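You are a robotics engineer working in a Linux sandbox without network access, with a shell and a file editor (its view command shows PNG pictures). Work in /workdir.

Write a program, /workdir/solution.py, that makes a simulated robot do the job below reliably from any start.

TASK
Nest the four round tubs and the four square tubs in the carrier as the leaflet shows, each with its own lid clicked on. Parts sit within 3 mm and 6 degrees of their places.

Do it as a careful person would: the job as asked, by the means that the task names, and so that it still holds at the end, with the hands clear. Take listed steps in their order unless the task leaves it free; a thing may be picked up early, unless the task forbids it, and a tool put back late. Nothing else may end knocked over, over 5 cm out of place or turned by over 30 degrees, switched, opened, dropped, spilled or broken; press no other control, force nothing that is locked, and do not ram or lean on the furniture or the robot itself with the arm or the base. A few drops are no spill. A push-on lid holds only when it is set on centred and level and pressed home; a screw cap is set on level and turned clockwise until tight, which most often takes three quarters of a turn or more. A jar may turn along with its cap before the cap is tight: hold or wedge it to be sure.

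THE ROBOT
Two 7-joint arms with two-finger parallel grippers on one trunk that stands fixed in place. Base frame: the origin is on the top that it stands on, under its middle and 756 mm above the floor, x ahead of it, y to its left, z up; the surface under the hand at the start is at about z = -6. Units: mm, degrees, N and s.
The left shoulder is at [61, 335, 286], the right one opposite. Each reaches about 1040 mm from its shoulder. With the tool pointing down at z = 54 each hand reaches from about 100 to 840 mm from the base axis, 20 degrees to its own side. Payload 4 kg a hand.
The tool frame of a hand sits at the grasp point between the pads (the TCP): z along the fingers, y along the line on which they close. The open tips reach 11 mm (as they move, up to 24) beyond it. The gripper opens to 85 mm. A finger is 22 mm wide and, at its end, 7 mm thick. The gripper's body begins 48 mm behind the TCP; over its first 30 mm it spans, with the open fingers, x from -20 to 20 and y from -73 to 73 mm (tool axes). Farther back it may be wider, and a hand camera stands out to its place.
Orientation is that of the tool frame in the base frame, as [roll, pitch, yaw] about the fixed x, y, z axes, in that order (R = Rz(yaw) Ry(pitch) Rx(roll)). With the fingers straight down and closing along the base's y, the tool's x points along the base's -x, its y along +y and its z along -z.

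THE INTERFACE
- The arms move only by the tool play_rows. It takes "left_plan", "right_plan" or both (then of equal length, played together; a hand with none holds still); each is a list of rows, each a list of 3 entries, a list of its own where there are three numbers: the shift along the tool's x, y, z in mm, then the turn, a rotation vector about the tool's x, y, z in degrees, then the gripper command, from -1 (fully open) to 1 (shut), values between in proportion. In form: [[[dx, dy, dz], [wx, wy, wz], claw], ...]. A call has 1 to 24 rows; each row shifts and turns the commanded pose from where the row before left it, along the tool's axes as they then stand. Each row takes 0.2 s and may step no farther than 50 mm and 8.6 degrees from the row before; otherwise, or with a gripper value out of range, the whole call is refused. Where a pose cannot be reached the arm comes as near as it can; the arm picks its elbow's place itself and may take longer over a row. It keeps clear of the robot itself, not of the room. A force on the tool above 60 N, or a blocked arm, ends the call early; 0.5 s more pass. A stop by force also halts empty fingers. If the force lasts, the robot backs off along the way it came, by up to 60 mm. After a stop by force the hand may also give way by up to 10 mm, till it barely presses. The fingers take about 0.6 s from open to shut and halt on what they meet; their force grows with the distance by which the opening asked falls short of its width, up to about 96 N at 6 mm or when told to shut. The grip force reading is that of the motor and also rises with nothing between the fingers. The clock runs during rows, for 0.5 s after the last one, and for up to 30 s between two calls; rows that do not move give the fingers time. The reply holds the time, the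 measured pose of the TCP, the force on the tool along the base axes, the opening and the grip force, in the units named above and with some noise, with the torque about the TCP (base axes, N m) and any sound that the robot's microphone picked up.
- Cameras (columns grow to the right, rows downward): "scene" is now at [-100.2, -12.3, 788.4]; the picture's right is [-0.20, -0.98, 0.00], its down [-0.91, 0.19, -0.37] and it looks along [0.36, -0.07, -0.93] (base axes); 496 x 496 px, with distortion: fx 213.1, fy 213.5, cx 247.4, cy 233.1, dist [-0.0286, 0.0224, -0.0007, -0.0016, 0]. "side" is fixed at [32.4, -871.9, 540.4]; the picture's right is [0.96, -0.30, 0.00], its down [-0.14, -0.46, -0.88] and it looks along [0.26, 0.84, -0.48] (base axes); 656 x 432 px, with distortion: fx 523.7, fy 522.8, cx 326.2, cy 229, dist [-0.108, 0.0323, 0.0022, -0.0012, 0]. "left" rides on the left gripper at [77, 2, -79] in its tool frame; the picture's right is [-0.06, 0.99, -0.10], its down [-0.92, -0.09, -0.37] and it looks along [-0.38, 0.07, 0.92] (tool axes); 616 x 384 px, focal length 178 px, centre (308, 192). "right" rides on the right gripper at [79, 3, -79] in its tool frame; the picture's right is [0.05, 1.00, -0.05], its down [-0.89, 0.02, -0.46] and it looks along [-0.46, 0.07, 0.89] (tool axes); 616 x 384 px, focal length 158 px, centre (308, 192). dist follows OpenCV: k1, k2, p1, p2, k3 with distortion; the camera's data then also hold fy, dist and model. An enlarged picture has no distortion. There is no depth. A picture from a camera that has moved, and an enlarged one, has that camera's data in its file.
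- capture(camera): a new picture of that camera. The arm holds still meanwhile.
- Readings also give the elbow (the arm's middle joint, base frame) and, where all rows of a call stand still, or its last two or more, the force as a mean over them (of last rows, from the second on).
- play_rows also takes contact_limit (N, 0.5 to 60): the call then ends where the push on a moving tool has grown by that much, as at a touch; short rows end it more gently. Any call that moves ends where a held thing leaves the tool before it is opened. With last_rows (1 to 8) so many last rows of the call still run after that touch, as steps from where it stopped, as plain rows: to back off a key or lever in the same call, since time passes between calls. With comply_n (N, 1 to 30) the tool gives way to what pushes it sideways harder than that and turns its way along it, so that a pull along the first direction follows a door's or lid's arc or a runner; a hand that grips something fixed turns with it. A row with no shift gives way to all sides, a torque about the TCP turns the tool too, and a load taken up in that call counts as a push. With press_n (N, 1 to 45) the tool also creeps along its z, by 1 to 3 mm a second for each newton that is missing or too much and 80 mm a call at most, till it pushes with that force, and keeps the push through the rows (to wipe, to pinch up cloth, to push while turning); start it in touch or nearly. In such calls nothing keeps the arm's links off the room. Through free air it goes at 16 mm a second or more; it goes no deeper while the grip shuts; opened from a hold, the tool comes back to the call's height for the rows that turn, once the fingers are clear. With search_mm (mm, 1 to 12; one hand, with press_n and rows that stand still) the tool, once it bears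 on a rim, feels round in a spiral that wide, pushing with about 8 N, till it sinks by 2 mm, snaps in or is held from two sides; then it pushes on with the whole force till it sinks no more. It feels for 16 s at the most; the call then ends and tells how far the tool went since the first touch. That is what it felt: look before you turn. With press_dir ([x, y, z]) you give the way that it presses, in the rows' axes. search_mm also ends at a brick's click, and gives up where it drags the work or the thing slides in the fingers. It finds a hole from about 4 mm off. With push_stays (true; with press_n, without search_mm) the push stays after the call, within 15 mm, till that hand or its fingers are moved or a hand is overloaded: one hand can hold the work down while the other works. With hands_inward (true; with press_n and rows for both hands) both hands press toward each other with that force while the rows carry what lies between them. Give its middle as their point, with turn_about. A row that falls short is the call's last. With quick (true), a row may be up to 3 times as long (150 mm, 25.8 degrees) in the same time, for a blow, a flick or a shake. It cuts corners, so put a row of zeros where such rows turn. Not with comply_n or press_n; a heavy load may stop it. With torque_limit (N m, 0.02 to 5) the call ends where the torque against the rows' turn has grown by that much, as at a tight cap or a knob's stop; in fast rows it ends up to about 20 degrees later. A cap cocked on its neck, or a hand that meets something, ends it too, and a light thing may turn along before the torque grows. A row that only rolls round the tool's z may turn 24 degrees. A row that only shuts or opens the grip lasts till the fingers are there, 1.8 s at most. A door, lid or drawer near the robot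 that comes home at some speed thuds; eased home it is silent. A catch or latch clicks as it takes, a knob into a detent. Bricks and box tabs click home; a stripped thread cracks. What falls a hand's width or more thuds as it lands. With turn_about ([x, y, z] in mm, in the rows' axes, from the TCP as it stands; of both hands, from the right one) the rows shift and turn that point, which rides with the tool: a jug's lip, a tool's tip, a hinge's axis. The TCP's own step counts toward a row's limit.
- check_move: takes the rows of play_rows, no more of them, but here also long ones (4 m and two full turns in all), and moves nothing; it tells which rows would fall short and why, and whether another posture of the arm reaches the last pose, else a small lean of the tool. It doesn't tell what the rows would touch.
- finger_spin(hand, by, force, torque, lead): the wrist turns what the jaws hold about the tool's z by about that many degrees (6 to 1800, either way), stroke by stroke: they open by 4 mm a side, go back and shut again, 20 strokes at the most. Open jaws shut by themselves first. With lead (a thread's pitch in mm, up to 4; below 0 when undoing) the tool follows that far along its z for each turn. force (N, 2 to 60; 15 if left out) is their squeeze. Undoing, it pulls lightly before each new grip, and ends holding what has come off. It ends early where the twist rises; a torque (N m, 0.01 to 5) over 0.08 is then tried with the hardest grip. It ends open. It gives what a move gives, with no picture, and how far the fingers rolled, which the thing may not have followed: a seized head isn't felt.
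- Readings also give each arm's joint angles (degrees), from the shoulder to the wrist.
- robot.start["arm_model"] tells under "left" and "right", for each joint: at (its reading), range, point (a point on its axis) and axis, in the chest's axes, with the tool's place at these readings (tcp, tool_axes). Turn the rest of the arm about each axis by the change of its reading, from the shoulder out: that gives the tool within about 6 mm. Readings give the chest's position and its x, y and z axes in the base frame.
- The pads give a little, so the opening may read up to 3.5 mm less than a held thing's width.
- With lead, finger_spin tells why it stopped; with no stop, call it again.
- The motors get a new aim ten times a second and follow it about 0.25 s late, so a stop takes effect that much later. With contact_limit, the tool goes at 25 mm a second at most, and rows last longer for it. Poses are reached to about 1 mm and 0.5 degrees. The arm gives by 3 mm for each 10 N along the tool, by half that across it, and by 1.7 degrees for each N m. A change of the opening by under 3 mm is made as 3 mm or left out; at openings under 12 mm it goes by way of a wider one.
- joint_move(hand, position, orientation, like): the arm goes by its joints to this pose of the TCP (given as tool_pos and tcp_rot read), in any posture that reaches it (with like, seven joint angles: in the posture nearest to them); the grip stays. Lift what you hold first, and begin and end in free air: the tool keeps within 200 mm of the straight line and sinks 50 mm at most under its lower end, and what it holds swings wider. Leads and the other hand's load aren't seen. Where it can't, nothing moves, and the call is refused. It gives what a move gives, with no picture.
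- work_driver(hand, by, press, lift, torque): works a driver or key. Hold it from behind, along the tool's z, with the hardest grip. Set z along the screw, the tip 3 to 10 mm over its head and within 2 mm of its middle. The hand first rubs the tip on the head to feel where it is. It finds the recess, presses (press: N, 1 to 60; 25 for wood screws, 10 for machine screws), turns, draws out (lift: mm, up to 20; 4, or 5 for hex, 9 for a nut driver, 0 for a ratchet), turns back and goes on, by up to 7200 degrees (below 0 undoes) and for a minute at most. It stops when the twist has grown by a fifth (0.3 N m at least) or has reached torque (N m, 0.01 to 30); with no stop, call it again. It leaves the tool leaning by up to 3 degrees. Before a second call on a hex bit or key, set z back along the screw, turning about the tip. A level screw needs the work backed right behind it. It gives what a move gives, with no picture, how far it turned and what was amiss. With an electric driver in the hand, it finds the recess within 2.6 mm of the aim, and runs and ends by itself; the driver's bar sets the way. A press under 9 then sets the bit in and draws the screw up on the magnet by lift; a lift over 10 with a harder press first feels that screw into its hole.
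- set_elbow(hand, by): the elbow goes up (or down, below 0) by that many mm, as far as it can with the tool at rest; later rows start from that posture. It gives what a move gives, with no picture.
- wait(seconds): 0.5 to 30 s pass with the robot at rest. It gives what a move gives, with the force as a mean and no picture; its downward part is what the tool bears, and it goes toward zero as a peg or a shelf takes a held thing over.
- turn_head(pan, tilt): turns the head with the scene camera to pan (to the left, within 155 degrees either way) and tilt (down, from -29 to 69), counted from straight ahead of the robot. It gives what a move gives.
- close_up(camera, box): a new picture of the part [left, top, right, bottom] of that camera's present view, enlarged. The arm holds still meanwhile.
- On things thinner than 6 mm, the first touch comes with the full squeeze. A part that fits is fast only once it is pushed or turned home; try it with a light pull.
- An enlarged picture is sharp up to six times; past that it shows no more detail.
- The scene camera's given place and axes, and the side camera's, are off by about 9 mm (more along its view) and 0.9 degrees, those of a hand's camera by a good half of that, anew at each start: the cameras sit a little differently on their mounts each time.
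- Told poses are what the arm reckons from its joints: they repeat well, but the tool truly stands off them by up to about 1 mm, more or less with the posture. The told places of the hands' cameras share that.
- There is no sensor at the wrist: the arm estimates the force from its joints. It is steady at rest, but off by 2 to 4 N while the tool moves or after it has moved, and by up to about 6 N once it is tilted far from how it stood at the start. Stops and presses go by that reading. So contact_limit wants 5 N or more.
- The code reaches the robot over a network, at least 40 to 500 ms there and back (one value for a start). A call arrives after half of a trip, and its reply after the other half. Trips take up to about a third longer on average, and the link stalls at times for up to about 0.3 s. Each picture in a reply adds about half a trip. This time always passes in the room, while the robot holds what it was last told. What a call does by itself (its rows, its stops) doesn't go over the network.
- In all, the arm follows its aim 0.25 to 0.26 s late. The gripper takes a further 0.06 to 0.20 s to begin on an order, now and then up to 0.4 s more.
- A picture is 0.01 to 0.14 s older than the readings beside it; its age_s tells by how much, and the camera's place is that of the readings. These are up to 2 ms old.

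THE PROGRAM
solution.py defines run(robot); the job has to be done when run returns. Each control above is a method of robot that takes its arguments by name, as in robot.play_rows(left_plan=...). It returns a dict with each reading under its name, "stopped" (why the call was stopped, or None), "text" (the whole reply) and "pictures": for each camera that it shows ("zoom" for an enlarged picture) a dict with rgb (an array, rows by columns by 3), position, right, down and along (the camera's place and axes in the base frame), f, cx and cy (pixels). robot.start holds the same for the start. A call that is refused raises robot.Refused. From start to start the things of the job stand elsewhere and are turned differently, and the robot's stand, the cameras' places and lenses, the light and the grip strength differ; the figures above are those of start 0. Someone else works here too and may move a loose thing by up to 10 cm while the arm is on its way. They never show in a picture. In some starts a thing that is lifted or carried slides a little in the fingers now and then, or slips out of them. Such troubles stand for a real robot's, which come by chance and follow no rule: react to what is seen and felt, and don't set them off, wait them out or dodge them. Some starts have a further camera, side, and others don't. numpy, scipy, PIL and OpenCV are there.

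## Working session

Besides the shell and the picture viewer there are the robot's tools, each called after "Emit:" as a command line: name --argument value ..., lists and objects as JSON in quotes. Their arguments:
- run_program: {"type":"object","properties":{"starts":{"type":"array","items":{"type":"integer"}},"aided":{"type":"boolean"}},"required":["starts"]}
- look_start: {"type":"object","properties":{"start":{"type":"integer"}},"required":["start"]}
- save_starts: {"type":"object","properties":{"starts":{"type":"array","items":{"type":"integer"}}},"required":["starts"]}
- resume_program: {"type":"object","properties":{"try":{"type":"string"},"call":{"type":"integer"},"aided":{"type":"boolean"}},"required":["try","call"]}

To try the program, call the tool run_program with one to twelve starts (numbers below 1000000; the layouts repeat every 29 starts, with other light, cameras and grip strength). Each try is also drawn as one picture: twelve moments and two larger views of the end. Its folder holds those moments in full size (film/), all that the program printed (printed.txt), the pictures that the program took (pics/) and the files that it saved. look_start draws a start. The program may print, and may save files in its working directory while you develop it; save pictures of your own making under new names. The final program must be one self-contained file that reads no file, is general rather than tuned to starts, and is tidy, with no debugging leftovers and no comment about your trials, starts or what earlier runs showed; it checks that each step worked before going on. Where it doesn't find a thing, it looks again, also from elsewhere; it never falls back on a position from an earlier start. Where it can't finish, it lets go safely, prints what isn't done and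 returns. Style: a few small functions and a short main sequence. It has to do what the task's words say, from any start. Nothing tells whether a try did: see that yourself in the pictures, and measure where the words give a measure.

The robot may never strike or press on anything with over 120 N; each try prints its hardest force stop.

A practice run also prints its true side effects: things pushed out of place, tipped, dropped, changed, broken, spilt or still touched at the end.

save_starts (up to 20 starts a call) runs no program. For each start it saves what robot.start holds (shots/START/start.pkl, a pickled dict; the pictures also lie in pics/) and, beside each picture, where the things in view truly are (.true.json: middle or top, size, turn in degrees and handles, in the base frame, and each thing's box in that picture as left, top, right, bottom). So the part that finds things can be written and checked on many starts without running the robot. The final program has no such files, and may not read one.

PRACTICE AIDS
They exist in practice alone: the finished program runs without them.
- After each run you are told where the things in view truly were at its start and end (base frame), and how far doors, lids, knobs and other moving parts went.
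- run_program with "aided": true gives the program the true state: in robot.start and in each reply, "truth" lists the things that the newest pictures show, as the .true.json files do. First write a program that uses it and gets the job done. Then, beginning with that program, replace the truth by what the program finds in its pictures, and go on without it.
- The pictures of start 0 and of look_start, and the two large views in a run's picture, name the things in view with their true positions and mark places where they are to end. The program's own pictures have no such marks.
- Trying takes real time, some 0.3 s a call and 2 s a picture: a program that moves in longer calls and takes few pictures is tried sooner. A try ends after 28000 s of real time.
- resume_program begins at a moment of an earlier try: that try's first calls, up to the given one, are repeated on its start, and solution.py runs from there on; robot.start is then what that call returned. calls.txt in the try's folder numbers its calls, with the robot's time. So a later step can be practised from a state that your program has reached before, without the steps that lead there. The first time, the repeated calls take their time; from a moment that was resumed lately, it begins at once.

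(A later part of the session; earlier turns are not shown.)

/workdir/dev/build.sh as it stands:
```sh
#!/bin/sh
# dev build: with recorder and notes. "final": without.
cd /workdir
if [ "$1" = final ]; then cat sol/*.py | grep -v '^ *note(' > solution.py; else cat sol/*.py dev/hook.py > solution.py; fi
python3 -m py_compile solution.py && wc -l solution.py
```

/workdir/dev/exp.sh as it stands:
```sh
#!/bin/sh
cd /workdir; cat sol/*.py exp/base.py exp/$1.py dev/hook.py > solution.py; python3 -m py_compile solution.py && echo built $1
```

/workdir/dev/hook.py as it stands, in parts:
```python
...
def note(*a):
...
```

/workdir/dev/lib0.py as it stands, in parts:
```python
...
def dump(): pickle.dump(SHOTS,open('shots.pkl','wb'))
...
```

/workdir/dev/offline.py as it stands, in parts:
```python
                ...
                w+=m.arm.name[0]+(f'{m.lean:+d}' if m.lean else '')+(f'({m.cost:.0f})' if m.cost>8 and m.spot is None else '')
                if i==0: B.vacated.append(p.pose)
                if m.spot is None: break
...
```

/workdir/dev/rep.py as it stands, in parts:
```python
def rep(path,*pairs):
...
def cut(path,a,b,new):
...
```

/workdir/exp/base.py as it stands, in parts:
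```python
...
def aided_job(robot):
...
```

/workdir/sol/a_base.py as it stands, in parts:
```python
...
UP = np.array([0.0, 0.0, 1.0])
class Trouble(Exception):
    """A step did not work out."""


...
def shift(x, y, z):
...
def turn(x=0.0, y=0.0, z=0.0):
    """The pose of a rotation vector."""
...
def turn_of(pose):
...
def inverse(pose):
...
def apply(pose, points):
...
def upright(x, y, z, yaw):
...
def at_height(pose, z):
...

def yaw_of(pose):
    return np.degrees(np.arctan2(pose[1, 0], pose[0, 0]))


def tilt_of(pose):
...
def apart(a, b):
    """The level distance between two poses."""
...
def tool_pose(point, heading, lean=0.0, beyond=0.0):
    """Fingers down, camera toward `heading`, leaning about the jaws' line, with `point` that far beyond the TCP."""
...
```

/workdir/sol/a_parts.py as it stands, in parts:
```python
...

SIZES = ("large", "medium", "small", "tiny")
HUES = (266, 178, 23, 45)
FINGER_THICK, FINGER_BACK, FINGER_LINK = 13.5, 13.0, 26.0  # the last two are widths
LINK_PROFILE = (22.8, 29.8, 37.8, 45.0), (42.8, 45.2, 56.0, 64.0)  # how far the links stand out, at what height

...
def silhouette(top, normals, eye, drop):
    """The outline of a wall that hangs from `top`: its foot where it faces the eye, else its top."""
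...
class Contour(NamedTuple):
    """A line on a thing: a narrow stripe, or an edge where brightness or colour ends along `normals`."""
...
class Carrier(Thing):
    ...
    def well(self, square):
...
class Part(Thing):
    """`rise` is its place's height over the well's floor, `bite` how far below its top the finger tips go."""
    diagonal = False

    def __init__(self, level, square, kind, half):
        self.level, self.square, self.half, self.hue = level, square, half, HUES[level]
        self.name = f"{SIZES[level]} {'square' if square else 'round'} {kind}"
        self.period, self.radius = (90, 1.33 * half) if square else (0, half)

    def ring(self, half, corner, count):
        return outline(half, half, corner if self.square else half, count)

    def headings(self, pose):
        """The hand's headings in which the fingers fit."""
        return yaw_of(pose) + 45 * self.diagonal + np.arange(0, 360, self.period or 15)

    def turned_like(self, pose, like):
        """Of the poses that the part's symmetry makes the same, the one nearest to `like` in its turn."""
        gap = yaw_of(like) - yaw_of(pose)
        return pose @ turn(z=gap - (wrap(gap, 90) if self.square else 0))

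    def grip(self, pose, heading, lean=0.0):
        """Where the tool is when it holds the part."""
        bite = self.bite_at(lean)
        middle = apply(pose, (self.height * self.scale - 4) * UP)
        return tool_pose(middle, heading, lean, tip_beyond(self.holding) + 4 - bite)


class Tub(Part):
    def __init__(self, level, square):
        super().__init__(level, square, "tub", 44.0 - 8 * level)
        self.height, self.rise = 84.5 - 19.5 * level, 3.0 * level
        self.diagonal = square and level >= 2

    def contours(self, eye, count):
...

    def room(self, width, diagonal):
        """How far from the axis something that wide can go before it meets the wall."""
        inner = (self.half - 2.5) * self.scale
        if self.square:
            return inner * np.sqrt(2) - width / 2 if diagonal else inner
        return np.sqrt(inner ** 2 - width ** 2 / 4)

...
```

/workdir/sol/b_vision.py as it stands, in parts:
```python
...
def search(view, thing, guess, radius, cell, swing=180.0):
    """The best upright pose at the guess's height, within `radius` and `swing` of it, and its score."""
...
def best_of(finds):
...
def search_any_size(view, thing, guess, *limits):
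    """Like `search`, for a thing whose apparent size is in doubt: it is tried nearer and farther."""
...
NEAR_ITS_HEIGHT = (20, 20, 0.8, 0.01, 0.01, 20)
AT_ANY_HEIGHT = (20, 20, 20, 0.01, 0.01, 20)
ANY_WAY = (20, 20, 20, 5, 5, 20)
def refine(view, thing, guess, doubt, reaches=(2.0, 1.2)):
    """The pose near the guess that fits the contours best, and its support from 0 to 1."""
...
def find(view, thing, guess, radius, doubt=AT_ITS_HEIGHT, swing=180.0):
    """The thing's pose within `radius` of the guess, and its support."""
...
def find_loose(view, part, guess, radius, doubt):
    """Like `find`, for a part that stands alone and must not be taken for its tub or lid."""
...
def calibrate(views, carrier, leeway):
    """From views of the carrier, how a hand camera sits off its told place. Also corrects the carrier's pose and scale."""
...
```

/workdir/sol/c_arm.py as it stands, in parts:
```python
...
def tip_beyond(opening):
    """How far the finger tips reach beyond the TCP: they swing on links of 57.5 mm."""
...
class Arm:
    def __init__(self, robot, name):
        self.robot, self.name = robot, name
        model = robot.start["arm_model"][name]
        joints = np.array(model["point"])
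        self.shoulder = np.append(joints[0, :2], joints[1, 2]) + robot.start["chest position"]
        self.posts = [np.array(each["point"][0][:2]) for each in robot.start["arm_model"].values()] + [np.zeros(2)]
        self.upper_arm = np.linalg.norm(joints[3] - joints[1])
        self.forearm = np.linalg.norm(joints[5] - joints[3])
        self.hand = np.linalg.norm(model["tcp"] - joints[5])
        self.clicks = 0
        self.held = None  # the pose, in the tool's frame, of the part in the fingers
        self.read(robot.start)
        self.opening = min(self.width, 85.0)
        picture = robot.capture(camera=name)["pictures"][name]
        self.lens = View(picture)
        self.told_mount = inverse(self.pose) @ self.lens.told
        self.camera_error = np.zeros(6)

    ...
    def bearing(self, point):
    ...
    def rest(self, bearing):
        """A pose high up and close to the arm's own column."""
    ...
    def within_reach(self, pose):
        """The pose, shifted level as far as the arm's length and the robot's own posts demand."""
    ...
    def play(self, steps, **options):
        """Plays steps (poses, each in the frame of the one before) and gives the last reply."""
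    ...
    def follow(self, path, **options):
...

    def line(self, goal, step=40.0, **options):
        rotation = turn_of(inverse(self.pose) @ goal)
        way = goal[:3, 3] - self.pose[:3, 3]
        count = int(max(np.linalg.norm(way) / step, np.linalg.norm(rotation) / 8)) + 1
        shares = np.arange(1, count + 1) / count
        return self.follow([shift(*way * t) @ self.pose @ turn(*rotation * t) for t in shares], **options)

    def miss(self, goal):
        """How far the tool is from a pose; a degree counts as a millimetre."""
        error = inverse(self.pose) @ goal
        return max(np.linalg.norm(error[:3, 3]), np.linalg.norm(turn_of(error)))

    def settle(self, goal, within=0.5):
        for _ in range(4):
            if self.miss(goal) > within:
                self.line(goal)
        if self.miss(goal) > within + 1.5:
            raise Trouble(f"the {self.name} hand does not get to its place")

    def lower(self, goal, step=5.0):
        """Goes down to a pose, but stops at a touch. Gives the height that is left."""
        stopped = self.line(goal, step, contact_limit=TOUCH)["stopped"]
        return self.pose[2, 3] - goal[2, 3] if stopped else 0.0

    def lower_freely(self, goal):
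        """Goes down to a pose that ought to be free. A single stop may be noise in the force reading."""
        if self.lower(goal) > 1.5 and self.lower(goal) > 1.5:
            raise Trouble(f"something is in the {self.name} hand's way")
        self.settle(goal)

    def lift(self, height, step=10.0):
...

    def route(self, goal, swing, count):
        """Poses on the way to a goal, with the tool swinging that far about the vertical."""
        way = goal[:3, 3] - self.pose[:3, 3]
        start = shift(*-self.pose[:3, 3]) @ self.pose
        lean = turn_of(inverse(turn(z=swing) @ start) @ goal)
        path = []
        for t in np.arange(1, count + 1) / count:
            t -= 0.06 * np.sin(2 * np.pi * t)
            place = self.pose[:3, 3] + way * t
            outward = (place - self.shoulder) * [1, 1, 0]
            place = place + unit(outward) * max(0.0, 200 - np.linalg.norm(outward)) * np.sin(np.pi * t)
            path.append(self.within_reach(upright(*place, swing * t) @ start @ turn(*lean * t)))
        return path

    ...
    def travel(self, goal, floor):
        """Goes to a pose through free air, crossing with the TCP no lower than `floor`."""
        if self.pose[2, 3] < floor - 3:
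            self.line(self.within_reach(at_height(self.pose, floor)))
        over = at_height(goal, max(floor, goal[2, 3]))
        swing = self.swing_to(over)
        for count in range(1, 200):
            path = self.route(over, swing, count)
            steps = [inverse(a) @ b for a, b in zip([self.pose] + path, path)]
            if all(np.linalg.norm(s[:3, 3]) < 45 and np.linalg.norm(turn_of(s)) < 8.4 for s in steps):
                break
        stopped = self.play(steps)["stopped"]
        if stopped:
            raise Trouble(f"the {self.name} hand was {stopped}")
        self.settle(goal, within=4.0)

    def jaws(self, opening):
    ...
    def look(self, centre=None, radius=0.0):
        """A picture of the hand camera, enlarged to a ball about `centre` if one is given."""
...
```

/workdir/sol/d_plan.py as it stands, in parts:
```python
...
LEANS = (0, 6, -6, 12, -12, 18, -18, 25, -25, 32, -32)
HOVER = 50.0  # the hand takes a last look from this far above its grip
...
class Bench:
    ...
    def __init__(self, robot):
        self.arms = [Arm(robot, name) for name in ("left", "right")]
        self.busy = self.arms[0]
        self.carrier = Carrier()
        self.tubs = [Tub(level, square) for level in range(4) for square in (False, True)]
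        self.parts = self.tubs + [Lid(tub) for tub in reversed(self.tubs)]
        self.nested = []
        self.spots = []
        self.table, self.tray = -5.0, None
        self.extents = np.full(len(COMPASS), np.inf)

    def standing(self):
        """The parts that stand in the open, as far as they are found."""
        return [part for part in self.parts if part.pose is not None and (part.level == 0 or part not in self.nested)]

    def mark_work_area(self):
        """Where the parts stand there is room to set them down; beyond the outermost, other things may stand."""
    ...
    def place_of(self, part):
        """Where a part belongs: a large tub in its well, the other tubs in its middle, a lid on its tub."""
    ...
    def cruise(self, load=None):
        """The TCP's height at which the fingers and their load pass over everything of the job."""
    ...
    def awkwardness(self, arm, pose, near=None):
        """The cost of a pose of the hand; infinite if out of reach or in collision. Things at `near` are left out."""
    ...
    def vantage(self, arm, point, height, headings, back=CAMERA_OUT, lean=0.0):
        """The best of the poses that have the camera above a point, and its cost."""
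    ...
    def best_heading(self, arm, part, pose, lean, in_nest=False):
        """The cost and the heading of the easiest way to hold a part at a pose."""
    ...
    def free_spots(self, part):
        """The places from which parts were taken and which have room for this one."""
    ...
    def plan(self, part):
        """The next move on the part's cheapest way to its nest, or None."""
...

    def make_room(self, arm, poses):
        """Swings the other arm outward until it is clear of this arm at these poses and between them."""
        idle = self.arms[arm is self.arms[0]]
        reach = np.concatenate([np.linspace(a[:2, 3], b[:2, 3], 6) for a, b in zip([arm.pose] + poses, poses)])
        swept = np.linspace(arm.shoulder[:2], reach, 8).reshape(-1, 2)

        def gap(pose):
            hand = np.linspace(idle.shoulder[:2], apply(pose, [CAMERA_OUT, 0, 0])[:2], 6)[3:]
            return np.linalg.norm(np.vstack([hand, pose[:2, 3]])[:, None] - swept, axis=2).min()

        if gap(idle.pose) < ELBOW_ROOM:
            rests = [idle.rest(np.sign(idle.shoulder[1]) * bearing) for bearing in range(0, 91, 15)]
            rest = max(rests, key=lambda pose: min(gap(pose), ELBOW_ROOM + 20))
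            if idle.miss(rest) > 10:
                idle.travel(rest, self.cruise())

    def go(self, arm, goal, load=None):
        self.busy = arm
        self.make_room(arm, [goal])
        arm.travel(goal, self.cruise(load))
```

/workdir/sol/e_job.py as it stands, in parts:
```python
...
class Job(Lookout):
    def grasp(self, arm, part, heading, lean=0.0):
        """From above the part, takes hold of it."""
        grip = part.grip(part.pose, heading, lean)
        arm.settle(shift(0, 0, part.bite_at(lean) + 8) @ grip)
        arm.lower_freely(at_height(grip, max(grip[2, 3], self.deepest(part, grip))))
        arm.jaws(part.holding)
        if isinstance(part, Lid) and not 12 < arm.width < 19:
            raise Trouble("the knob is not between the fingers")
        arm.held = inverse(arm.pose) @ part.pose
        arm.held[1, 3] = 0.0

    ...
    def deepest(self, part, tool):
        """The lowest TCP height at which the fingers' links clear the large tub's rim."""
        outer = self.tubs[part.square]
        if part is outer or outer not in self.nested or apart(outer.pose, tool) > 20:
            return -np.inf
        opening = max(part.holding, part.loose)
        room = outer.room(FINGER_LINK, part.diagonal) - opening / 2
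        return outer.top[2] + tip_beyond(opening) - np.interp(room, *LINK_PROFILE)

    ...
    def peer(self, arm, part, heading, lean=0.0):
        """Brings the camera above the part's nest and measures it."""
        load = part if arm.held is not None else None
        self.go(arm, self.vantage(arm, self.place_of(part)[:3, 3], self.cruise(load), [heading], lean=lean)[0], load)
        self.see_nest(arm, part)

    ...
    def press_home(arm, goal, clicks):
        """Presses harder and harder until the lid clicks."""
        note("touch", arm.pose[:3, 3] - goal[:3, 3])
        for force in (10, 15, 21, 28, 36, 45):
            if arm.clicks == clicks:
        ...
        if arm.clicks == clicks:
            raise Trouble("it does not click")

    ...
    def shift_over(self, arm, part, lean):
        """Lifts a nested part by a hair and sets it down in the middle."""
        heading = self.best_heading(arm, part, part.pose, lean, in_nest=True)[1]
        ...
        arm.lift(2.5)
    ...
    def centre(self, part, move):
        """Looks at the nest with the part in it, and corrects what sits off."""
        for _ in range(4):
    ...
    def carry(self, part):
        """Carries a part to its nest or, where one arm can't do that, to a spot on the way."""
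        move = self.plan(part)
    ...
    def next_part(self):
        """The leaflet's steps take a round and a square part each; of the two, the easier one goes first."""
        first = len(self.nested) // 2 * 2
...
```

```bash
cd /workdir && df -h . | tail -1; cat > exp/ctrl1.py <<'EOF'
def run(robot):
    import pickle
    J=aided_job(robot); rng=np.random.default_rng(1); D=[]
    for arm in J.arms:
        arm.cmd=arm.pose.copy(); play=arm.play
        def tracked(steps,arm=arm,play=play,**k):
            for s in steps: arm.cmd=arm.cmd@s
            return play(steps,**k)
        arm.play=tracked
    def mv(arm,goal,n,tag,still=0,**k):
        rot=turn_of(inverse(arm.cmd)@goal); way=goal[:3,3]-arm.cmd[:3,3]
        path=[arm.cmd]+[shift(*way*t)@arm.cmd@turn(*rot*t) for t in np.arange(1,n+1)/n]
        r=arm.play([inverse(a)@b for a,b in zip(path,path[1:])]+[np.eye(4)]*still,**k)
        D.append(dict(arm=arm.name,tag=tag,way=way,e=arm.pose[:3,3]-arm.cmd[:3,3],r=turn_of(inverse(arm.cmd)@arm.pose),stopped=r['stopped'],F=r[arm.name+'_wrist_force']))
    for arm in J.arms:
        for sq in (0,1):
            p=J.carrier.well(sq)[:3,3]
            for dh in (-60,60):
                g=arm.within_reach(tool_pose([*p[:2],J.table+150],arm.bearing(p)+dh)); J.go(arm,g); mv(arm,arm.cmd,1,'travel')
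                for i in range(2):
                    mv(arm,shift(0,0,-30)@g,1,'down30'); mv(arm,arm.cmd,1,'wait',8)
                    mv(arm,shift(0,0,-70)@g,8,'lower40',contact_limit=8); mv(arm,shift(0,0,-74)@g,2,'lower4',contact_limit=8)
                    for j in range(3): mv(arm,shift(*rng.normal(0,.6,3))@arm.cmd,1,'tiny')
                    mv(arm,g,2,'up')
    pickle.dump(D,open('ctrl.pkl','wb'))
EOF
dev/exp.sh ctrl1
```

```text
/dev/vda        252G  2.6G   79G   4% /
built ctrl1
```

Emit:
run_program --starts '[0,13]' --aided true

```text
start 0: the program ran to its end; ended at 215 s after 152 calls; force stops 0; side effects: none; picture: runs/013_start0/film.png
truly, at the start (base frame, mm): tub carrier middle [335.0, -76.0, 6.0], turned -31.0 degrees; tiny round tub middle [425.0, -454.0, 28.0], turned -17.0 degrees; small round tub middle [431.0, -261.0, 38.0], turned -29.0 degrees; medium round tub middle [312.0, -266.0, 47.0], turned 97.0 degrees; large round tub middle [221.0, -281.0, 57.0], turned -105.0 degrees; tiny square tub middle [312.0, -441.0, 28.0], turned 135.0 degrees; small square tub middle [428.0, 115.0, 38.0], turned -44.0 degrees; medium square tub middle [340.0, 134.0, 47.0], turned -174.0 degrees; large square tub middle [235.0, 136.0, 57.0], turned 5.0 degrees; tiny round lid middle [324.0, 325.0, 26.0], turned 125.0 degrees; small round lid middle [432.0, -334.0, 26.0], turned -82.0 degrees; medium round lid middle [352.0, -370.0, 26.0], turned 75.0 degrees; large round lid middle [240.0, -389.0, 26.0], turned -7.0 degrees; tiny square lid middle [427.0, 289.0, 26.0], turned -88.0 degrees; small square lid middle [447.0, 212.0, 26.0], turned 165.0 degrees; medium square lid middle [340.0, 237.0, 26.0], turned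 -81.0 degrees
truly, at the end (base frame, mm): tub carrier middle [335.0, -76.0, 6.0], turned -31.0 degrees; tiny round tub middle [425.0, -454.0, 28.0], turned -17.0 degrees; small round tub middle [431.0, -261.0, 38.0], turned -29.0 degrees; medium round tub middle [312.0, -266.0, 47.0], turned 97.0 degrees; large round tub middle [221.0, -281.0, 57.0], turned -105.0 degrees; tiny square tub middle [312.0, -441.0, 28.0], turned 135.0 degrees; small square tub middle [428.0, 115.0, 38.0], turned -44.0 degrees; medium square tub middle [340.0, 134.0, 47.0], turned -174.0 degrees; large square tub middle [235.0, 136.0, 57.0], turned 5.0 degrees; tiny round lid middle [324.0, 325.0, 26.0], turned 125.0 degrees; small round lid middle [432.0, -334.0, 26.0], turned -82.0 degrees; medium round lid middle [352.0, -370.0, 26.0], turned 75.0 degrees; large round lid middle [240.0, -389.0, 26.0], turned -7.0 degrees; tiny square lid middle [427.0, 289.0, 26.0], turned -88.0 degrees; small square lid middle [447.0, 212.0, 26.0], turned 165.0 degrees; medium square lid middle [340.0, 237.0, 26.0], turned -81.0 degrees
END 243.2z16 345.5z-61 220.9z13 330.0z-45 258.7z10 322.3z-28 430.4z7 373.6z-12 283.6z16a36 243.3z13a37 345.2z-45a40 224.7z10a-13 323.6z-28a16 343.2z7a-14 396.7z-12a33
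real 220 cpu 1 pics 2

start 13: the program ran to its end; ended at 276 s after 151 calls; force stops 0; side effects: none; picture: runs/013_start13/film.png
truly, at the start (base frame, mm): tub carrier middle [340.0, -91.0, 6.0], turned -5.0 degrees; tiny round tub middle [161.0, -461.0, 29.0], turned -66.0 degrees; small round tub middle [241.0, 184.0, 39.0], turned 141.0 degrees; medium round tub middle [353.0, 159.0, 48.0], turned -66.0 degrees; large round tub middle [436.0, 133.0, 57.0], turned -175.0 degrees; tiny square tub middle [281.0, -503.0, 29.0], turned -36.0 degrees; small square tub middle [181.0, -267.0, 39.0], turned -13.0 degrees; medium square tub middle [290.0, -254.0, 48.0], turned 84.0 degrees; large square tub middle [391.0, -306.0, 57.0], turned 135.0 degrees; tiny round lid middle [367.0, 383.0, 27.0], turned 165.0 degrees; small round lid middle [254.0, 263.0, 27.0], turned 162.0 degrees; medium round lid middle [353.0, 297.0, 27.0], turned 148.0 degrees; large round lid middle [384.0, -433.0, 27.0], turned -98.0 degrees; tiny square lid middle [270.0, 365.0, 27.0], turned 127.0 degrees; small square lid middle [172.0, -379.0, 27.0], turned 131.0 degrees; medium square lid middle [283.0, -378.0, 27.0], turned 80.0 degrees
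truly, at the end (base frame, mm): tub carrier middle [340.0, -91.0, 6.0], turned -5.0 degrees; tiny round tub middle [161.0, -461.0, 29.0], turned -66.0 degrees; small round tub middle [241.0, 184.0, 39.0], turned 141.0 degrees; medium round tub middle [353.0, 159.0, 48.0], turned -66.0 degrees; large round tub middle [436.0, 133.0, 57.0], turned -175.0 degrees; tiny square tub middle [281.0, -503.0, 29.0], turned -36.0 degrees; small square tub middle [181.0, -267.0, 39.0], turned -13.0 degrees; medium square tub middle [290.0, -254.0, 48.0], turned 84.0 degrees; large square tub middle [391.0, -306.0, 57.0], turned 135.0 degrees; tiny round lid middle [367.0, 383.0, 27.0], turned 165.0 degrees; small round lid middle [254.0, 263.0, 27.0], turned 162.0 degrees; medium round lid middle [353.0, 297.0, 27.0], turned 148.0 degrees; large round lid middle [384.0, -433.0, 27.0], turned -98.0 degrees; tiny square lid middle [270.0, 365.0, 27.0], turned 127.0 degrees; small square lid middle [172.0, -379.0, 27.0], turned 131.0 degrees; medium square lid middle [283.0, -378.0, 27.0], turned 80.0 degrees
END 265.1z18 359.9z-55 254.0z16 389.0z-40 274.3z13 351.0z-24 395.3z9 476.1z-9 210.4z18a-40 188.8z16 303.0z-40a-5 272.5z13a-8 359.2z-24a-44 422.4z9a-31 476.7z-9a42
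real 279 cpu 1 pics 2
```

```bash
cd /workdir && python3 - <<'EOF'
import pickle,numpy as np
np.set_printoptions(precision=2,suppress=True,linewidth=200)
for st in (0,13):
    D=pickle.load(open(f'runs/013_start{st}/ctrl.pkl','rb'))
    for a in ('left','right'):
        Q=[d for d in D if d['arm']==a]
        for d,p in zip(Q[1:],Q): d['de']=d['e']-p['e']
        print(st,a,'stops',sum(bool(d['stopped']) for d in Q))
        for tag in ('travel','down30','wait','lower40','lower4','tiny','up'):
            E=np.array([d['e'] for d in Q if d['tag']==tag]); R=np.array([d['r'] for d in Q if d['tag']==tag]); DE=np.array([d['de'] for d in Q[1:] if d['tag']==tag])
            print('  %-8s'%tag,'mean',E.mean(0),'rms xy %.2f max %.2f z %.2f'%(np.sqrt((E[:,:2]**2).sum(1).mean()),np.linalg.norm(E[:,:2],axis=1).max(),np.sqrt((E[:,2]**2).mean())),'rot %.2f'%np.sqrt((R**2).sum(1).mean()),'| from measured rms xy %.2f'%np.sqrt((DE[:,:2]**2).sum(1).mean()))
EOF
```

```text
0 left stops 0
  travel   mean [-0.5   0.42  0.08] rms xy 0.78 max 1.15 z 0.19 rot 0.24 | from measured rms xy 0.38
  down30   mean [-0.61  0.65  0.22] rms xy 1.04 max 1.74 z 0.47 rot 0.31 | from measured rms xy 0.61
  wait     mean [-0.7   0.7   0.25] rms xy 1.10 max 1.74 z 0.38 rot 0.27 | from measured rms xy 0.23
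  lower40  mean [-0.5   0.71  0.06] rms xy 1.06 max 1.69 z 0.28 rot 0.30 | from measured rms xy 0.55
  lower4   mean [-0.47  0.6   0.27] rms xy 0.93 max 1.49 z 0.40 rot 0.27 | from measured rms xy 0.42
  tiny     mean [-0.42  0.59  0.09] rms xy 0.94 max 1.74 z 0.33 rot 0.27 | from measured rms xy 0.55
  up       mean [-0.38  0.61  0.6 ] rms xy 0.90 max 1.66 z 0.63 rot 0.24 | from measured rms xy 0.59
0 right stops 0
  travel   mean [ 0.34 -0.77  0.19] rms xy 0.95 max 1.35 z 0.31 rot 0.22 | from measured rms xy 0.81
  down30   mean [ 0.05 -0.3  -0.31] rms xy 0.60 max 0.81 z 0.49 rot 0.19 | from measured rms xy 0.67
  wait     mean [ 0.11 -0.5   0.04] rms xy 0.70 max 1.09 z 0.40 rot 0.22 | from measured rms xy 0.33
  lower40  mean [ 0.21 -0.49  0.02] rms xy 0.66 max 1.01 z 0.23 rot 0.20 | from measured rms xy 0.60
  lower4   mean [ 0.2  -0.5  -0.09] rms xy 0.69 max 0.92 z 0.14 rot 0.23 | from measured rms xy 0.62
  tiny     mean [ 0.36 -0.55  0.06] rms xy 0.77 max 1.27 z 0.35 rot 0.22 | from measured rms xy 0.55
  up       mean [ 0.19 -0.51  0.09] rms xy 0.69 max 1.01 z 0.30 rot 0.29 | from measured rms xy 0.47
13 left stops 0
  travel   mean [-0.73  0.41  0.5 ] rms xy 0.88 max 1.16 z 0.54 rot 0.18 | from measured rms xy 0.65
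  down30   mean [-0.47  0.31  0.26] rms xy 0.75 max 1.20 z 0.57 rot 0.25 | from measured rms xy 0.61
  wait     mean [-0.64  0.49  0.45] rms xy 0.90 max 1.30 z 0.56 rot 0.22 | from measured rms xy 0.32
  lower40  mean [-0.49  0.36  0.02] rms xy 0.78 max 1.29 z 0.26 rot 0.22 | from measured rms xy 0.54
  lower4   mean [-0.49  0.16  0.26] rms xy 0.68 max 1.08 z 0.42 rot 0.23 | from measured rms xy 0.33
  tiny     mean [-0.65  0.3   0.25] rms xy 0.95 max 1.51 z 0.52 rot 0.22 | from measured rms xy 0.57
  up       mean [-0.94  0.59  0.77] rms xy 1.19 max 1.75 z 0.80 rot 0.20 | from measured rms xy 0.83
13 right stops 0
  travel   mean [-0.2  -0.38 -0.64] rms xy 0.72 max 1.01 z 0.78 rot 0.20 | from measured rms xy 0.35
  down30   mean [-0.25 -0.84 -0.85] rms xy 1.02 max 1.65 z 1.04 rot 0.33 | from measured rms xy 0.67
  wait     mean [-0.3  -0.6  -0.43] rms xy 0.84 max 1.33 z 0.82 rot 0.29 | from measured rms xy 0.34
  lower40  mean [-0.21 -0.45 -0.43] rms xy 0.79 max 1.15 z 0.77 rot 0.30 | from measured rms xy 0.52
  lower4   mean [-0.14 -0.38 -0.34] rms xy 0.65 max 1.05 z 0.72 rot 0.31 | from measured rms xy 0.32
  tiny     mean [-0.4  -0.3  -0.59] rms xy 0.79 max 1.33 z 0.90 rot 0.27 | from measured rms xy 0.51
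  up       mean [-0.56 -0.51 -0.34] rms xy 0.85 max 1.43 z 0.61 rot 0.22 | from measured rms xy 0.68
```

```bash
cd /workdir && rm -rf runs/013* && PYTHONPATH=dev python3 - <<'EOF'
from rep import *
rep('a_parts.py',
"FINGER_THICK, FINGER_BACK, FINGER_LINK = 13.5, 13.0, 26.0  # the last two are widths\n",
"KNOB = 16.0\nPAD_THICK, PAD_WIDE = 7.0, 22.0\nBACK_THICK, BACK_WIDE = 13.5, 13.0  # a finger with the block on its back\nLINK_WIDE = 26.0\n",
"    diagonal = False\n","",
" + 45 * self.diagonal","",
"        self.diagonal = square and level >= 2\n","")
cut('a_parts.py',"    def room(self, width, diagonal):",None,'''    def room(self, width):
        """How far from the axis something that wide can go before it meets the wall."""
        inner = (self.half - 2.5) * self.scale
        return inner if self.square else np.sqrt(inner ** 2 - width ** 2 / 4)

    def bite_at(self, lean):
        return 14 + 0.1 * abs(lean)

    @property
    def holding(self):
        return 2 * (self.room(BACK_WIDE) - BACK_THICK) + 3.3

    def loose(self, in_nest=False):
        return max(self.holding - 11, 0.0)


class Lid(Part):
    height, holding = 21.7, 10.0

    def __init__(self, tub):
        super().__init__(tub.level, tub.square, "lid", tub.half + 2.55)
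        self.tub, self.rise = tub, tub.rise + tub.height - 6.7

    def contours(self, eye, count):
        points, normals = self.ring(self.half, 7.9, count)
        return [Contour(silhouette(points + 9.35 * UP, normals, eye, 9.35), normals, self.hue)]

    def bite_at(self, lean):
        return min(7.0 if self.level == TINY else 8.0, 10.5 * self.scale - 0.19 * abs(lean))

    def loose(self, in_nest=False):
        """Fingers opened wide about the tiny lid's knob would take hold of the small tub."""
        return KNOB * self.scale + (4.5 if in_nest and self.level == TINY else 10.0)
''')
rep('a_parts.py','SIZES = ("large", "medium", "small", "tiny")\n','SIZES = ("large", "medium", "small", "tiny")\nLARGE, TINY = 0, 3\n')
rep('c_arm.py',
"        self.held = None  # the pose, in the tool's frame, of the part in the fingers\n",
"        self.load = self.held = None  # the part in the fingers, and its pose in the tool's frame\n")
cut('c_arm.py',"    def line(self, goal","    def miss(",'''    def line(self, goal, step=40.0, **options):
        way = inverse(self.pose) @ goal
        count = int(max(np.linalg.norm(way[:3, 3]) / step, np.linalg.norm(turn_of(way)) / 8)) + 1
        return self.follow([between(self.pose, goal, row / count) for row in range(1, count + 1)], **options)

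''')
cut('c_arm.py',"    def settle(","    def lower(",'''    def settle(self, goal, within=0.7):
        """Goes to a pose and corrects; very short moves overshoot, so they are asked for by half."""
        for _ in range(4):
            if self.miss(goal) > within:
                self.line(between(self.pose, goal, 1.0 if self.miss(goal) > 1.6 else 0.55))
        if self.miss(goal) > within + 1.5:
            raise Trouble(f"the {self.name} hand does not get to its place")

''')
rep('c_arm.py','''hand's way")
        self.settle(goal)
''','''hand's way")
''',
'''    def route(self''','''    def rise(self, height):
        if self.pose[2, 3] < height - 3:
            self.line(self.within_reach(at_height(self.pose, height)), step=30.0)

    def route(self''',
'''        if self.pose[2, 3] < floor - 3:
            self.line(self.within_reach(at_height(self.pose, floor)))
''','''        self.rise(floor)
''')
rep('a_base.py','''def yaw_of(''','''def between(a, b, share):
    """The pose that share of the way from one pose to another."""
    return shift(*(b - a)[:3, 3] * share) @ a @ turn(*turn_of(inverse(a) @ b) * share)


def yaw_of(''')
cut('d_plan.py',"    def go(self, arm, goal, load=None):",None,'''    def go(self, arm, goal):
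        self.make_room(arm, [goal])
        arm.travel(goal, self.cruise(arm.load))
''')
rep('d_plan.py',"        self.busy = self.arms[0]\n","","part.level == 0 or","part.level == LARGE or")
EOF
cat > sol/e_look.py <<'EOF'

# ---------------------------------------------------------------- finding things

ALL_ROUND = range(0, 360, 15)
SEEN = 0.36  # the support from which a fit counts


class Lookout(Bench):
    """Keeps the things' poses up to date."""

    def find_carrier(self):
        """A rough pose of the carrier, from high up."""
        for bearing in (0, -35, 35):
            finds = []
            for arm in self.arms:
                self.go(arm, arm.rest(bearing))
                view = arm.look()
                guess = upright(300, arm.pose[1, 3] / 2, self.table, 0)
                pose, score = search_any_size(view, self.carrier, guess, 300, 4.0)
                sight = view.pose[:3, 3] - pose[:3, 3]
                finds.append((shift(*sight * (self.table - pose[2, 3]) / sight[2]) @ pose, score))
            self.carrier.pose, score = best_of(finds)
            note("find", self.carrier, score)
            if score > 0.52:
                return
        raise Trouble("the carrier is not to be seen")

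    def views_of_carrier(self, arm):
        centre, views = self.carrier.top, []
        for swing, height, back in ((-90, 260, 30), (-90, 160, 60), (0, 160, 0),
                                    (0, 160, 100), (90, 160, 60), (90, 260, 30)):
            headings = arm.bearing(centre) + swing + np.arange(-15, 16, 15)
            self.go(arm, self.vantage(arm, centre, self.table + height, headings, back)[0])
            views.append(arm.look(centre, 145))
        return views

    def touch_carrier(self):
        """Feels the height of the bridge between the wells."""
        before, height = self.carrier.pose, self.carrier.top[2] + tip_beyond(0)
        options = [(*self.vantage(arm, self.carrier.top, height + 20, ALL_ROUND, back=0), arm) for arm in self.arms]
        pose, _, arm = min(options, key=lambda option: option[1] + apart(option[0], before))
        self.go(arm, pose)
        arm.lower(at_height(pose, height - 15), step=2.0)
        felt = arm.pose[2, 3] - height
        arm.rise(height + 115)
        self.see_carrier(arm)
        note("felt", felt, apart(self.carrier.pose, before))
        if abs(felt) > 12 or apart(self.carrier.pose, before) > 4:
            raise Trouble("the carrier is not felt where it was seen")
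        self.table = before[2, 3] + felt
        self.carrier.pose = at_height(before, self.table)

    def calibrate_cameras(self):
        """Measures the cameras' mounts, the things' scale and the table's height on the carrier."""
        self.carrier.scale = 1.0
        self.find_carrier()
        views = {}
        for arm in self.arms:
            views[arm] = self.views_of_carrier(arm)
            self.calibrate_camera(arm, views[arm], (30, 30, 5, 0.01, 0.01, 5, 0.05))
        self.touch_carrier()
        scale = np.mean([self.calibrate_camera(arm, views[arm], (5, 5, 0.1, 0.01, 0.01, 2, 0.02)) for arm in self.arms])
        for thing in [self.carrier] + self.parts:
            thing.scale = scale
        self.tray = self.table + 21

    def calibrate_camera(self, arm, views, leeway):
        error, support = calibrate(views, self.carrier, leeway)
        note("cal", self.carrier, error, support, self.carrier.scale)
        if support < SEEN:
            raise Trouble("the views of the carrier disagree")
        arm.camera_error = error
        return self.carrier.scale

    def overviews(self, first):
        """Pictures from above of the whole work area, beginning near a point."""
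        grid = [self.carrier.top + [x, y, 0] for y in (-380, -200, 0, 200, 380) for x in (-90, 90)]
        beyond = [self.carrier.top + [x, y, 0] for y in (-480, -290, 290, 480) for x in (-190, 0, 190)]
        for stations in (grid, beyond):
            while stations:
                first = stations.pop(np.linalg.norm(np.array(stations) - first, axis=1).argmin())
                arm, pose = self.viewpoint(first, self.table + 270)
                if arm:
                    self.go(arm, pose)
                    yield arm.look(first + 30 * UP, 190), first

    def viewpoint(self, point, height):
        """The arm that best gets its camera above a point, and its pose there."""
        options = [(np.inf, None, None)]
        for arm in self.arms:
            pose, cost = self.vantage(arm, point, height, arm.bearing(point) + np.arange(-90, 91, 30), back=50)
            options.append((cost + np.linalg.norm(point - arm.shoulder) / 50, arm, pose))
        return min(options, key=lambda option: option[0])[1:]

    def survey(self):
        """Finds every part on the trays."""
        best = dict.fromkeys(self.parts, 0.0)
        for count, (view, station) in enumerate(self.overviews(self.arms[1].shoulder), 1):
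            for part in self.parts:
                pose, support = find_loose(view, part, upright(*station[:2], self.tray, 0), 170, NEAR_ITS_HEIGHT)
                if support > best[part]:
                    part.pose, best[part] = pose, support
            if count >= 10 and min(best.values()) > SEEN + 0.08:
                break
        note("survey", count, [note("survey", part, best[part]) for part in self.parts] and "")
        missing = [part.name for part in self.parts if best[part] < SEEN]
        if missing:
            raise Trouble("not to be seen: " + ", ".join(missing))
        self.tray = np.median([tub.pose[2, 3] for tub in self.tubs])
        self.mark_work_area()

    def see_carrier(self, arm):
        self.carrier.covered = (self.tubs[1] in self.nested) - (self.tubs[0] in self.nested)
        pose, support = find(arm.look(self.carrier.top, 135), self.carrier, self.carrier.pose, 20, swing=4)
        note("see", self.carrier, support, pose)
        if support < 0.25:
            raise Trouble("the carrier is not where it was")
        self.carrier.pose = pose

    def see_loose(self, arm, part):
        """Measures a part below the hand. Gives how far it is from where it was thought to be."""
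        before, view = part.pose, arm.look(part.top, part.radius + 25)
        pose, support = find(view, part, before, 14, AT_ANY_HEIGHT)
        note("see", part, support, pose)
        if support < 0.3:
            raise Trouble("it is not where it was")
        part.pose = part.turned_like(pose, before)
        return apart(pose, before)

    def in_view(self, part):
        """The nested parts that bear on a part's place, from the outside in."""
        things = [tub for tub in self.tubs[part.square::2] if tub.level <= part.level]
        if part in self.nested:
            things[-1] = part
        return [thing for thing in things if thing in self.nested]

    def see_nest(self, arm, part):
        """Measures what decides a part's place, and the part itself if it is there."""
        outer = self.tubs[part.square]
        if outer not in self.nested:
            return self.see_carrier(arm)
        view = arm.look(outer.top, outer.radius + 16)
        for thing in self.in_view(part):
            guess = at_height(outer.pose, self.place_of(thing)[2, 3])
            pose, support = find(view, thing, guess, 9, swing=20)
            proud = refine(view, thing, pose, AT_ANY_HEIGHT)[0][2, 3] - pose[2, 3]
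            note("nest", thing, support, pose, proud)
            if support < 0.3 or (thing.level == LARGE and proud > 3):
                raise Trouble(f"the {thing.name} is not seen in its nest")
            thing.pose = pose

    def check_nest(self, arm):
        """A last look past the load, to see that the nest has not been moved."""
        outer = self.tubs[arm.load.square]
        thing = self.carrier if arm.load.level == LARGE else outer
        pose, support = find(arm.look(thing.top, thing.radius + 16), thing, thing.pose, 14, swing=4)
        note("check", thing, support, apart(pose, thing.pose), pose)

    def see_held(self, arm):
        """Measures how the load sits in the fingers."""
        part, expected = arm.load, arm.pose @ arm.held
        view = arm.look(apply(expected, (part.height - 8) * UP), part.radius + 14)
        level = upright(*expected[:3, 3], yaw_of(expected))
        guesses = [search(view, part, shift(0, 0, -sag) @ level, 10, 0.7, 15)[0] for sag in (0, 4)]
        slid, support = best_of(refine(view, part, guess, AT_ANY_HEIGHT) for guess in [expected] + guesses)
        tilted, tilted_support = refine(view, part, slid, ANY_WAY, (4.0, 2.0, 1.2))
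        note("held", part, support, slid, tilted_support, tilt_of(tilted), (slid - expected)[:3, 3])
        pose, support = best_of([(slid, support), (tilted, tilted_support - 0.08)])
        if support < 0.25:
            arm.load = None
            raise Trouble("it is not in the fingers")
        if np.linalg.norm((pose - expected)[:3, 3]) < 2:
            pose = between(expected, pose, 0.5)
        arm.held = inverse(arm.pose) @ pose

    def seek_carrier(self):
        """Finds the carrier again, by itself or by the large parts in it, and with it all that is nested."""
        before = self.carrier.pose
        outermost = {part.square: part for part in self.nested if part.level == LARGE}
        for height in (270, 200, 330):
            arm, pose = self.viewpoint(self.carrier.top, self.table + height)
            self.go(arm, pose)
            view = arm.look(self.carrier.top + 40 * UP, 210)
            if len(outermost) < 2:
                pose = search(view, self.carrier, before, 120, 3.0, 60)[0]
                pose, support = find(view, self.carrier, pose, 8, swing=4)
            else:
                finds = [find(view, outermost[square], outermost[square].pose, 120) for square in (False, True)]
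                ends = np.array([found[0][:2, 3] for found in finds])
                x, y = ends[1] - ends[0]
                pose = upright(*ends.mean(0), self.table, np.degrees(np.arctan2(y, x)))
                support = min(found[1] for found in finds) * (abs(np.hypot(x, y) - 114 * self.carrier.scale) < 6)
            note("seek", self.carrier, support, pose)
            if support > 0.25:
                self.carrier.pose = pose
                for part in self.nested:
                    part.pose = pose @ inverse(before) @ part.pose
                return
        raise Failure("the carrier is lost")

    def spot(self, view, part, point, radius):
        """The best fit of a loose part near a point: on a tray, on the table or in its nest."""
        finds = [find_loose(view, part, upright(*point[:2], height, 0), radius, NEAR_ITS_HEIGHT)
                 for height in (self.tray, self.table)]
        return best_of(finds + [find_loose(view, part, self.place_of(part), 12, NEAR_ITS_HEIGHT)])

    def seek(self, part):
        """Finds a loose part again."""
        for view, station in self.overviews(part.top):
            pose, support = self.spot(view, part, station, 200)
            note("seek", part, support, pose)
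            if support > SEEN - 0.08:
                top = apply(pose, part.height * UP)
                arm, closer = self.viewpoint(top, self.cruise())
                self.go(arm, closer)
                pose, support = self.spot(arm.look(top, part.radius + 40), part, top, 30)
                note("seek2", part, support, pose)
                if support > SEEN:
                    part.pose = pose
                    return
        raise Failure(f"the {part.name} is lost")
EOF
cat > sol/f_job.py <<'EOF'


# ---------------------------------------------------------------- handling things

ATTEMPTS = 6
CENTRED, ALIGNED = 1.4, 2.5  # how far a part may be off its place, and turned


class Job(Lookout):
    def deepest(self, part, tool, opening):
        """The lowest TCP height at which the fingers' links clear the large tub's rim."""
        outer = self.tubs[part.square]
        if part is outer or outer not in self.nested or apart(outer.pose, tool) > 20:
            return -np.inf
        return outer.top[2] + tip_beyond(opening) - np.interp(outer.room(LINK_WIDE) - opening / 2, *LINK_PROFILE)

    def grasp(self, arm, part, heading, lean=0.0):
        """From above the part, takes hold of it."""
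        grip = part.grip(part.pose, heading, lean)
        arm.settle(shift(0, 0, part.bite_at(lean) + 8) @ grip, within=1.2)
        grip = at_height(grip, max(grip[2, 3], self.deepest(part, grip, max(arm.opening, part.holding))))
        arm.lower_freely(grip)
        arm.settle(grip, within=1.0)
        arm.jaws(part.holding)
        if isinstance(part, Lid) and abs(arm.width - KNOB * part.scale) > 3.5:
            arm.jaws(part.loose(part in self.nested))
            raise Trouble("the knob is not between the fingers")
        arm.load, arm.held = part, inverse(arm.pose) @ part.pose
        arm.held[1, 3] = 0.0

    def let_go(self, arm):
        part, arm.load = arm.load, None
        part.pose = arm.pose @ arm.held
        arm.jaws(part.loose(part in self.nested))
        arm.lift(20)

    def pick_up(self, part, move):
        arm, turn_in_hand = move.arm, move.take_heading - yaw_of(part.pose)
        arm.jaws(part.loose())
        self.go(arm, shift(0, 0, HOVER) @ part.grip(part.pose, move.take_heading, move.lean))
        self.see_loose(arm, part)
        for _ in range(3):
            arm.settle(shift(0, 0, 28) @ part.grip(part.pose, yaw_of(part.pose) + turn_in_hand, move.lean), within=2.0)
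            if self.see_loose(arm, part) < 2:
                break
        self.grasp(arm, part, yaw_of(part.pose) + turn_in_hand, move.lean)
        arm.lift(15)
        arm.rise(self.cruise(part))
        self.see_held(arm)

    @staticmethod
    def goal_for(arm, pose):
        """Where the tool is when its load is at a pose."""
        return arm.load.turned_like(pose, arm.pose @ arm.held) @ inverse(arm.held)

    def set_down(self, arm, goal):
        """Lowers the load straight to just above its goal, aims, and sets it down as far as the hand fits."""
        lowest = self.deepest(arm.load, goal, arm.opening)
        near = max(goal[2, 3] + (9 if isinstance(arm.load, Lid) else 3), lowest)
        arm.lower_freely(at_height(arm.pose, near))
        arm.settle(at_height(goal, near))
        if isinstance(arm.load, Lid):
            if not arm.lower(shift(0, 0, -6) @ goal, step=2.0):
                raise Trouble("there is nothing under it")
        elif lowest < near:
            arm.lower(at_height(goal, max(goal[2, 3] - 0.5, lowest)), step=2.0)

    def put_aside(self, arm, spot, heading, lean):
        self.go(arm, shift(0, 0, HOVER) @ arm.load.grip(spot, heading, lean))
        self.see_held(arm)
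        goal = self.goal_for(arm, spot)
        arm.settle(shift(0, 0, 20) @ goal, within=2.0)
        self.set_down(arm, goal)
        self.let_go(arm)

    def peer(self, arm, part, heading, lean=0.0):
        """Brings the camera above the part's nest and measures it."""
        self.go(arm, self.vantage(arm, self.place_of(part)[:3, 3], self.cruise(arm.load), [heading], lean=lean)[0])
        self.see_nest(arm, part)

    def put_in(self, arm, heading, lean):
        """Brings the load down the middle of the tub around its place, then onto its place."""
        part, clicks = arm.load, arm.clicks
        self.peer(arm, part, heading, lean)
        self.see_held(arm)
        place, outer = self.place_of(part), self.tubs[part.square]
        mouth = self.carrier.top[2] if part is outer else outer.top[2]
        shaft = place if part.level == LARGE else self.in_view(part)[part.level - 1].pose
        self.go(arm, self.goal_for(arm, at_height(shaft, mouth + 15)))
        self.check_nest(arm)
        self.see_held(arm)
        arm.settle(self.goal_for(arm, at_height(shaft, mouth + 4)))
        self.set_down(arm, self.goal_for(arm, place))
        note("down", part.name, arm.pose[:3, 3] - self.goal_for(arm, place)[:3, 3])
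        if isinstance(part, Lid):
            self.press_home(arm, clicks)
        self.nested.append(part)
        self.let_go(arm)

    @staticmethod
    def press_home(arm, clicks):
        """Presses harder and harder until the lid clicks."""
        for force in (10, 15, 21, 28, 36, 45):
            if arm.clicks == clicks:
                arm.play([np.eye(4)] * 4, press_n=force)
                note("press", force)
        if arm.clicks == clicks:
            raise Trouble("it does not click")

    def astray(self, part):
        """How far a nested part is off its place, as a share of what is allowed."""
        error = inverse(part.turned_like(self.place_of(part), part.pose)) @ part.pose
        note("error", part.name, error[:2, 3], yaw_of(error))
        return max(np.linalg.norm(error[:2, 3]) / CENTRED, abs(yaw_of(error)) / ALIGNED)

    def shift_over(self, arm, part, lean):
        """Lifts a nested part by a hair and sets it down in the middle."""
        heading = self.best_heading(arm, part, part.pose, lean, in_nest=True)[1]
        arm.jaws(part.loose(in_nest=True))
        self.go(arm, shift(0, 0, 105 - part.rise - part.height) @ part.grip(part.pose, heading, lean))
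        self.grasp(arm, part, heading, lean)
        goal = self.goal_for(arm, self.place_of(part))
        arm.lift(2.5)
        arm.settle(shift(0, 0, 2.5) @ goal, within=0.5)
        arm.lower(goal, step=2.0)
        self.let_go(arm)

    def nudge(self, arm, tub):
        """The hand does not get deep enough to hold a nested tiny tub, but its shut tips can push it from inside."""
        def tool(pose, heading):
            return tool_pose(apply(pose, tub.height * tub.scale * UP), heading, beyond=tip_beyond(0) - 4)

        place = self.place_of(tub)
        way = (place - tub.pose)[:3, 3]
        headings = [heading for heading in tub.headings(place)
                    if self.awkwardness(arm, tool(place, heading), place) < np.inf]
        heading = max(headings, key=lambda heading: abs(tool(place, heading)[:3, 0] @ way))
        start = tool(tub.pose, heading)
        ahead = start[:3, 0] @ way
        arm.jaws(0)
        self.go(arm, shift(0, 0, 70) @ start)
        arm.settle(shift(0, 0, 62) @ start)
        arm.lower(start)
        down = arm.pose
        arm.line(down @ shift(ahead + np.sign(ahead) * (tub.room(2 * PAD_THICK) - PAD_WIDE / 2), 0, 0), step=2.0)
        arm.line(down)

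    def centre(self, part):
        """Looks at the nest with the part in it, and corrects what sits off."""
        arm, lean, heading = self.stance(part)
        for _ in range(5):
            self.peer(arm, part, heading, lean)
            around = self.in_view(part)[1:-1] if isinstance(part, Tub) else []
            worst = next((tub for tub in around if self.astray(tub) > 1.6), part)
            if self.astray(worst) < 1:
                return
            if worst.level == TINY and isinstance(worst, Tub):
                self.nudge(arm, worst)
            else:
                self.shift_over(arm, worst, lean)

    def carry(self, part):
        """Carries a part to its nest or, where one arm can't do that, to a spot on the way."""
        move = self.plan(part)
        if move is None:
            raise Failure(f"no hand gets the {part.name} to its place")
        note("move", part.name, move.cost, move.arm.name, move.lean, move.take_heading, move.put_heading, move.spot is not None)
        self.make_room(move.arm, [part.pose, self.place_of(part) if move.spot is None else move.spot])
        self.pick_up(part, move)
        if move.spot is None:
            self.put_in(move.arm, move.put_heading, move.lean)
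        else:
            self.put_aside(move.arm, move.spot, move.put_heading, move.lean)

    def empty_hand(self, arm):
        """Lets go of a nested part, and puts any other back on a tray."""
        if arm.load in self.nested:
            self.let_go(arm)
        elif arm.load:
            arm.rise(self.cruise(arm.load))
            self.see_held(arm)
            lean = np.degrees(np.arcsin(arm.held[0, 2]))
            options = [(*self.best_heading(arm, arm.load, spot, lean), spot) for spot in self.free_spots(arm.load)]
            _, heading, spot = min(options, key=lambda option: option[0] + apart(option[2], arm.pose) / 100)
            self.put_aside(arm, spot, heading, lean)

    def take_stock(self, part):
        """After a mishap, empties the hands and finds out where the carrier and the part are."""
        for arm in self.arms:
            persist(part.name, lambda: self.empty_hand(arm))
        self.seek_carrier()
        self.seek(part)
        in_nest = np.linalg.norm((part.pose - self.place_of(part))[:3, 3]) < 9
        counts = in_nest and (isinstance(part, Tub) or part in self.nested)
        self.nested = [other for other in self.nested if other is not part] + ([part] if counts else [])

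    def fit(self, part):
        while part not in self.nested:
            self.carry(part)
        self.centre(part)
        self.done.append(part)

    def next_part(self):
        """The leaflet's steps take a round and a square part each; of the two, the easier one goes first."""
        first = len(self.done) // 2 * 2
        pair = [part for part in self.parts[first:first + 2] if part not in self.done]
        return min(pair, key=lambda part: getattr(self.plan(part), "cost", np.inf))

    def clear_hands(self):
        """Sets down whatever is still held, and lifts both hands away."""
        for arm in self.arms:
            if arm.load:
                arm.lower(at_height(arm.pose, self.table))
                self.let_go(arm)
            arm.rise(self.table + 260)


def persist(name, step, recover=lambda: None):
    """Does a step; after a mishap it recovers and begins the step anew."""
    for attempt in range(ATTEMPTS):
        try:
            if attempt:
                recover()
            return step()
        except Trouble as trouble:
            print(f"{name}: {trouble}")
            note("TROUBLE", name, trouble)
    raise Failure(f"{name}: too many mishaps")


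def run(robot):
    job = Job(robot)
    try:
        for arm in job.arms:
            arm.jaws(0)
        persist("calibration", job.calibrate_cameras)
        persist("survey", job.survey)
        while len(job.done) < len(job.parts):
            part = job.next_part()
            persist(part.name, lambda: job.fit(part), lambda: job.take_stock(part))
    except (Failure, robot.Refused) as failure:
        print(f"Stopped, {failure}. Not done:", ", ".join(part.name for part in job.parts if part not in job.done))
    job.clear_hands()
EOF
rm sol/e_job.py
PYTHONPATH=dev python3 - <<'EOF'
from rep import *
rep('a_base.py','''    """A step did not work out."""
''','''    """A step did not work out, and may be tried again."""


class Failure(Exception):
    """The job can't be finished."""
''')
rep('d_plan.py',"        self.nested = []\n","        self.nested, self.done = [], []\n",
'''    def make_room(''','''    def stance(self, part):
        """The arm, lean and heading with which to get at a part in its nest; a hand that is near is preferred."""
        place, options = self.place_of(part), []
        for arm, lean in itertools.product(self.arms, LEANS if part is self.tubs[part.square] else [0]):
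            cost, heading = self.best_heading(arm, part, place, lean, in_nest=True)
            options.append((cost + 1.5 * abs(lean) + apart(arm.pose, place) / 20, arm, lean, heading))
        return min(options, key=lambda option: option[0])[1:]

    def make_room(''')
EOF
sed -i 's/if i==0: B.vacated.append(p.pose)/pass/' dev/offline.py; dev/build.sh; python3 dev/offline.py 2>&1 | tail -29
```

```text
1322 solution.py
Traceback (most recent call last):
  File "/workdir/dev/offline.py", line 14, in <module>
    B=bench_for(n); out=[]; t0=time.time()
  File "/workdir/dev/offline.py", line 11, in bench_for
    B.table=B.carrier.pose[2,3]; B.mark_work_area(); return B
                                 ~~~~~~~~~~~~~~~~^^
  File "/workdir/sol/d_plan.py", line 42, in mark_work_area
    self.spots = [at_height(part.pose, self.tray) for part in self.parts]
                  ~~~~~~~~~^^^^^^^^^^^^^^^^^^^^^^
  File "/workdir/sol/a_base.py", line 60, in at_height
    return shift(0, 0, z - pose[2, 3]) @ pose
                       ~~^~~~~~~~~~~~
TypeError: unsupported operand type(s) for -: 'NoneType' and 'float'
```

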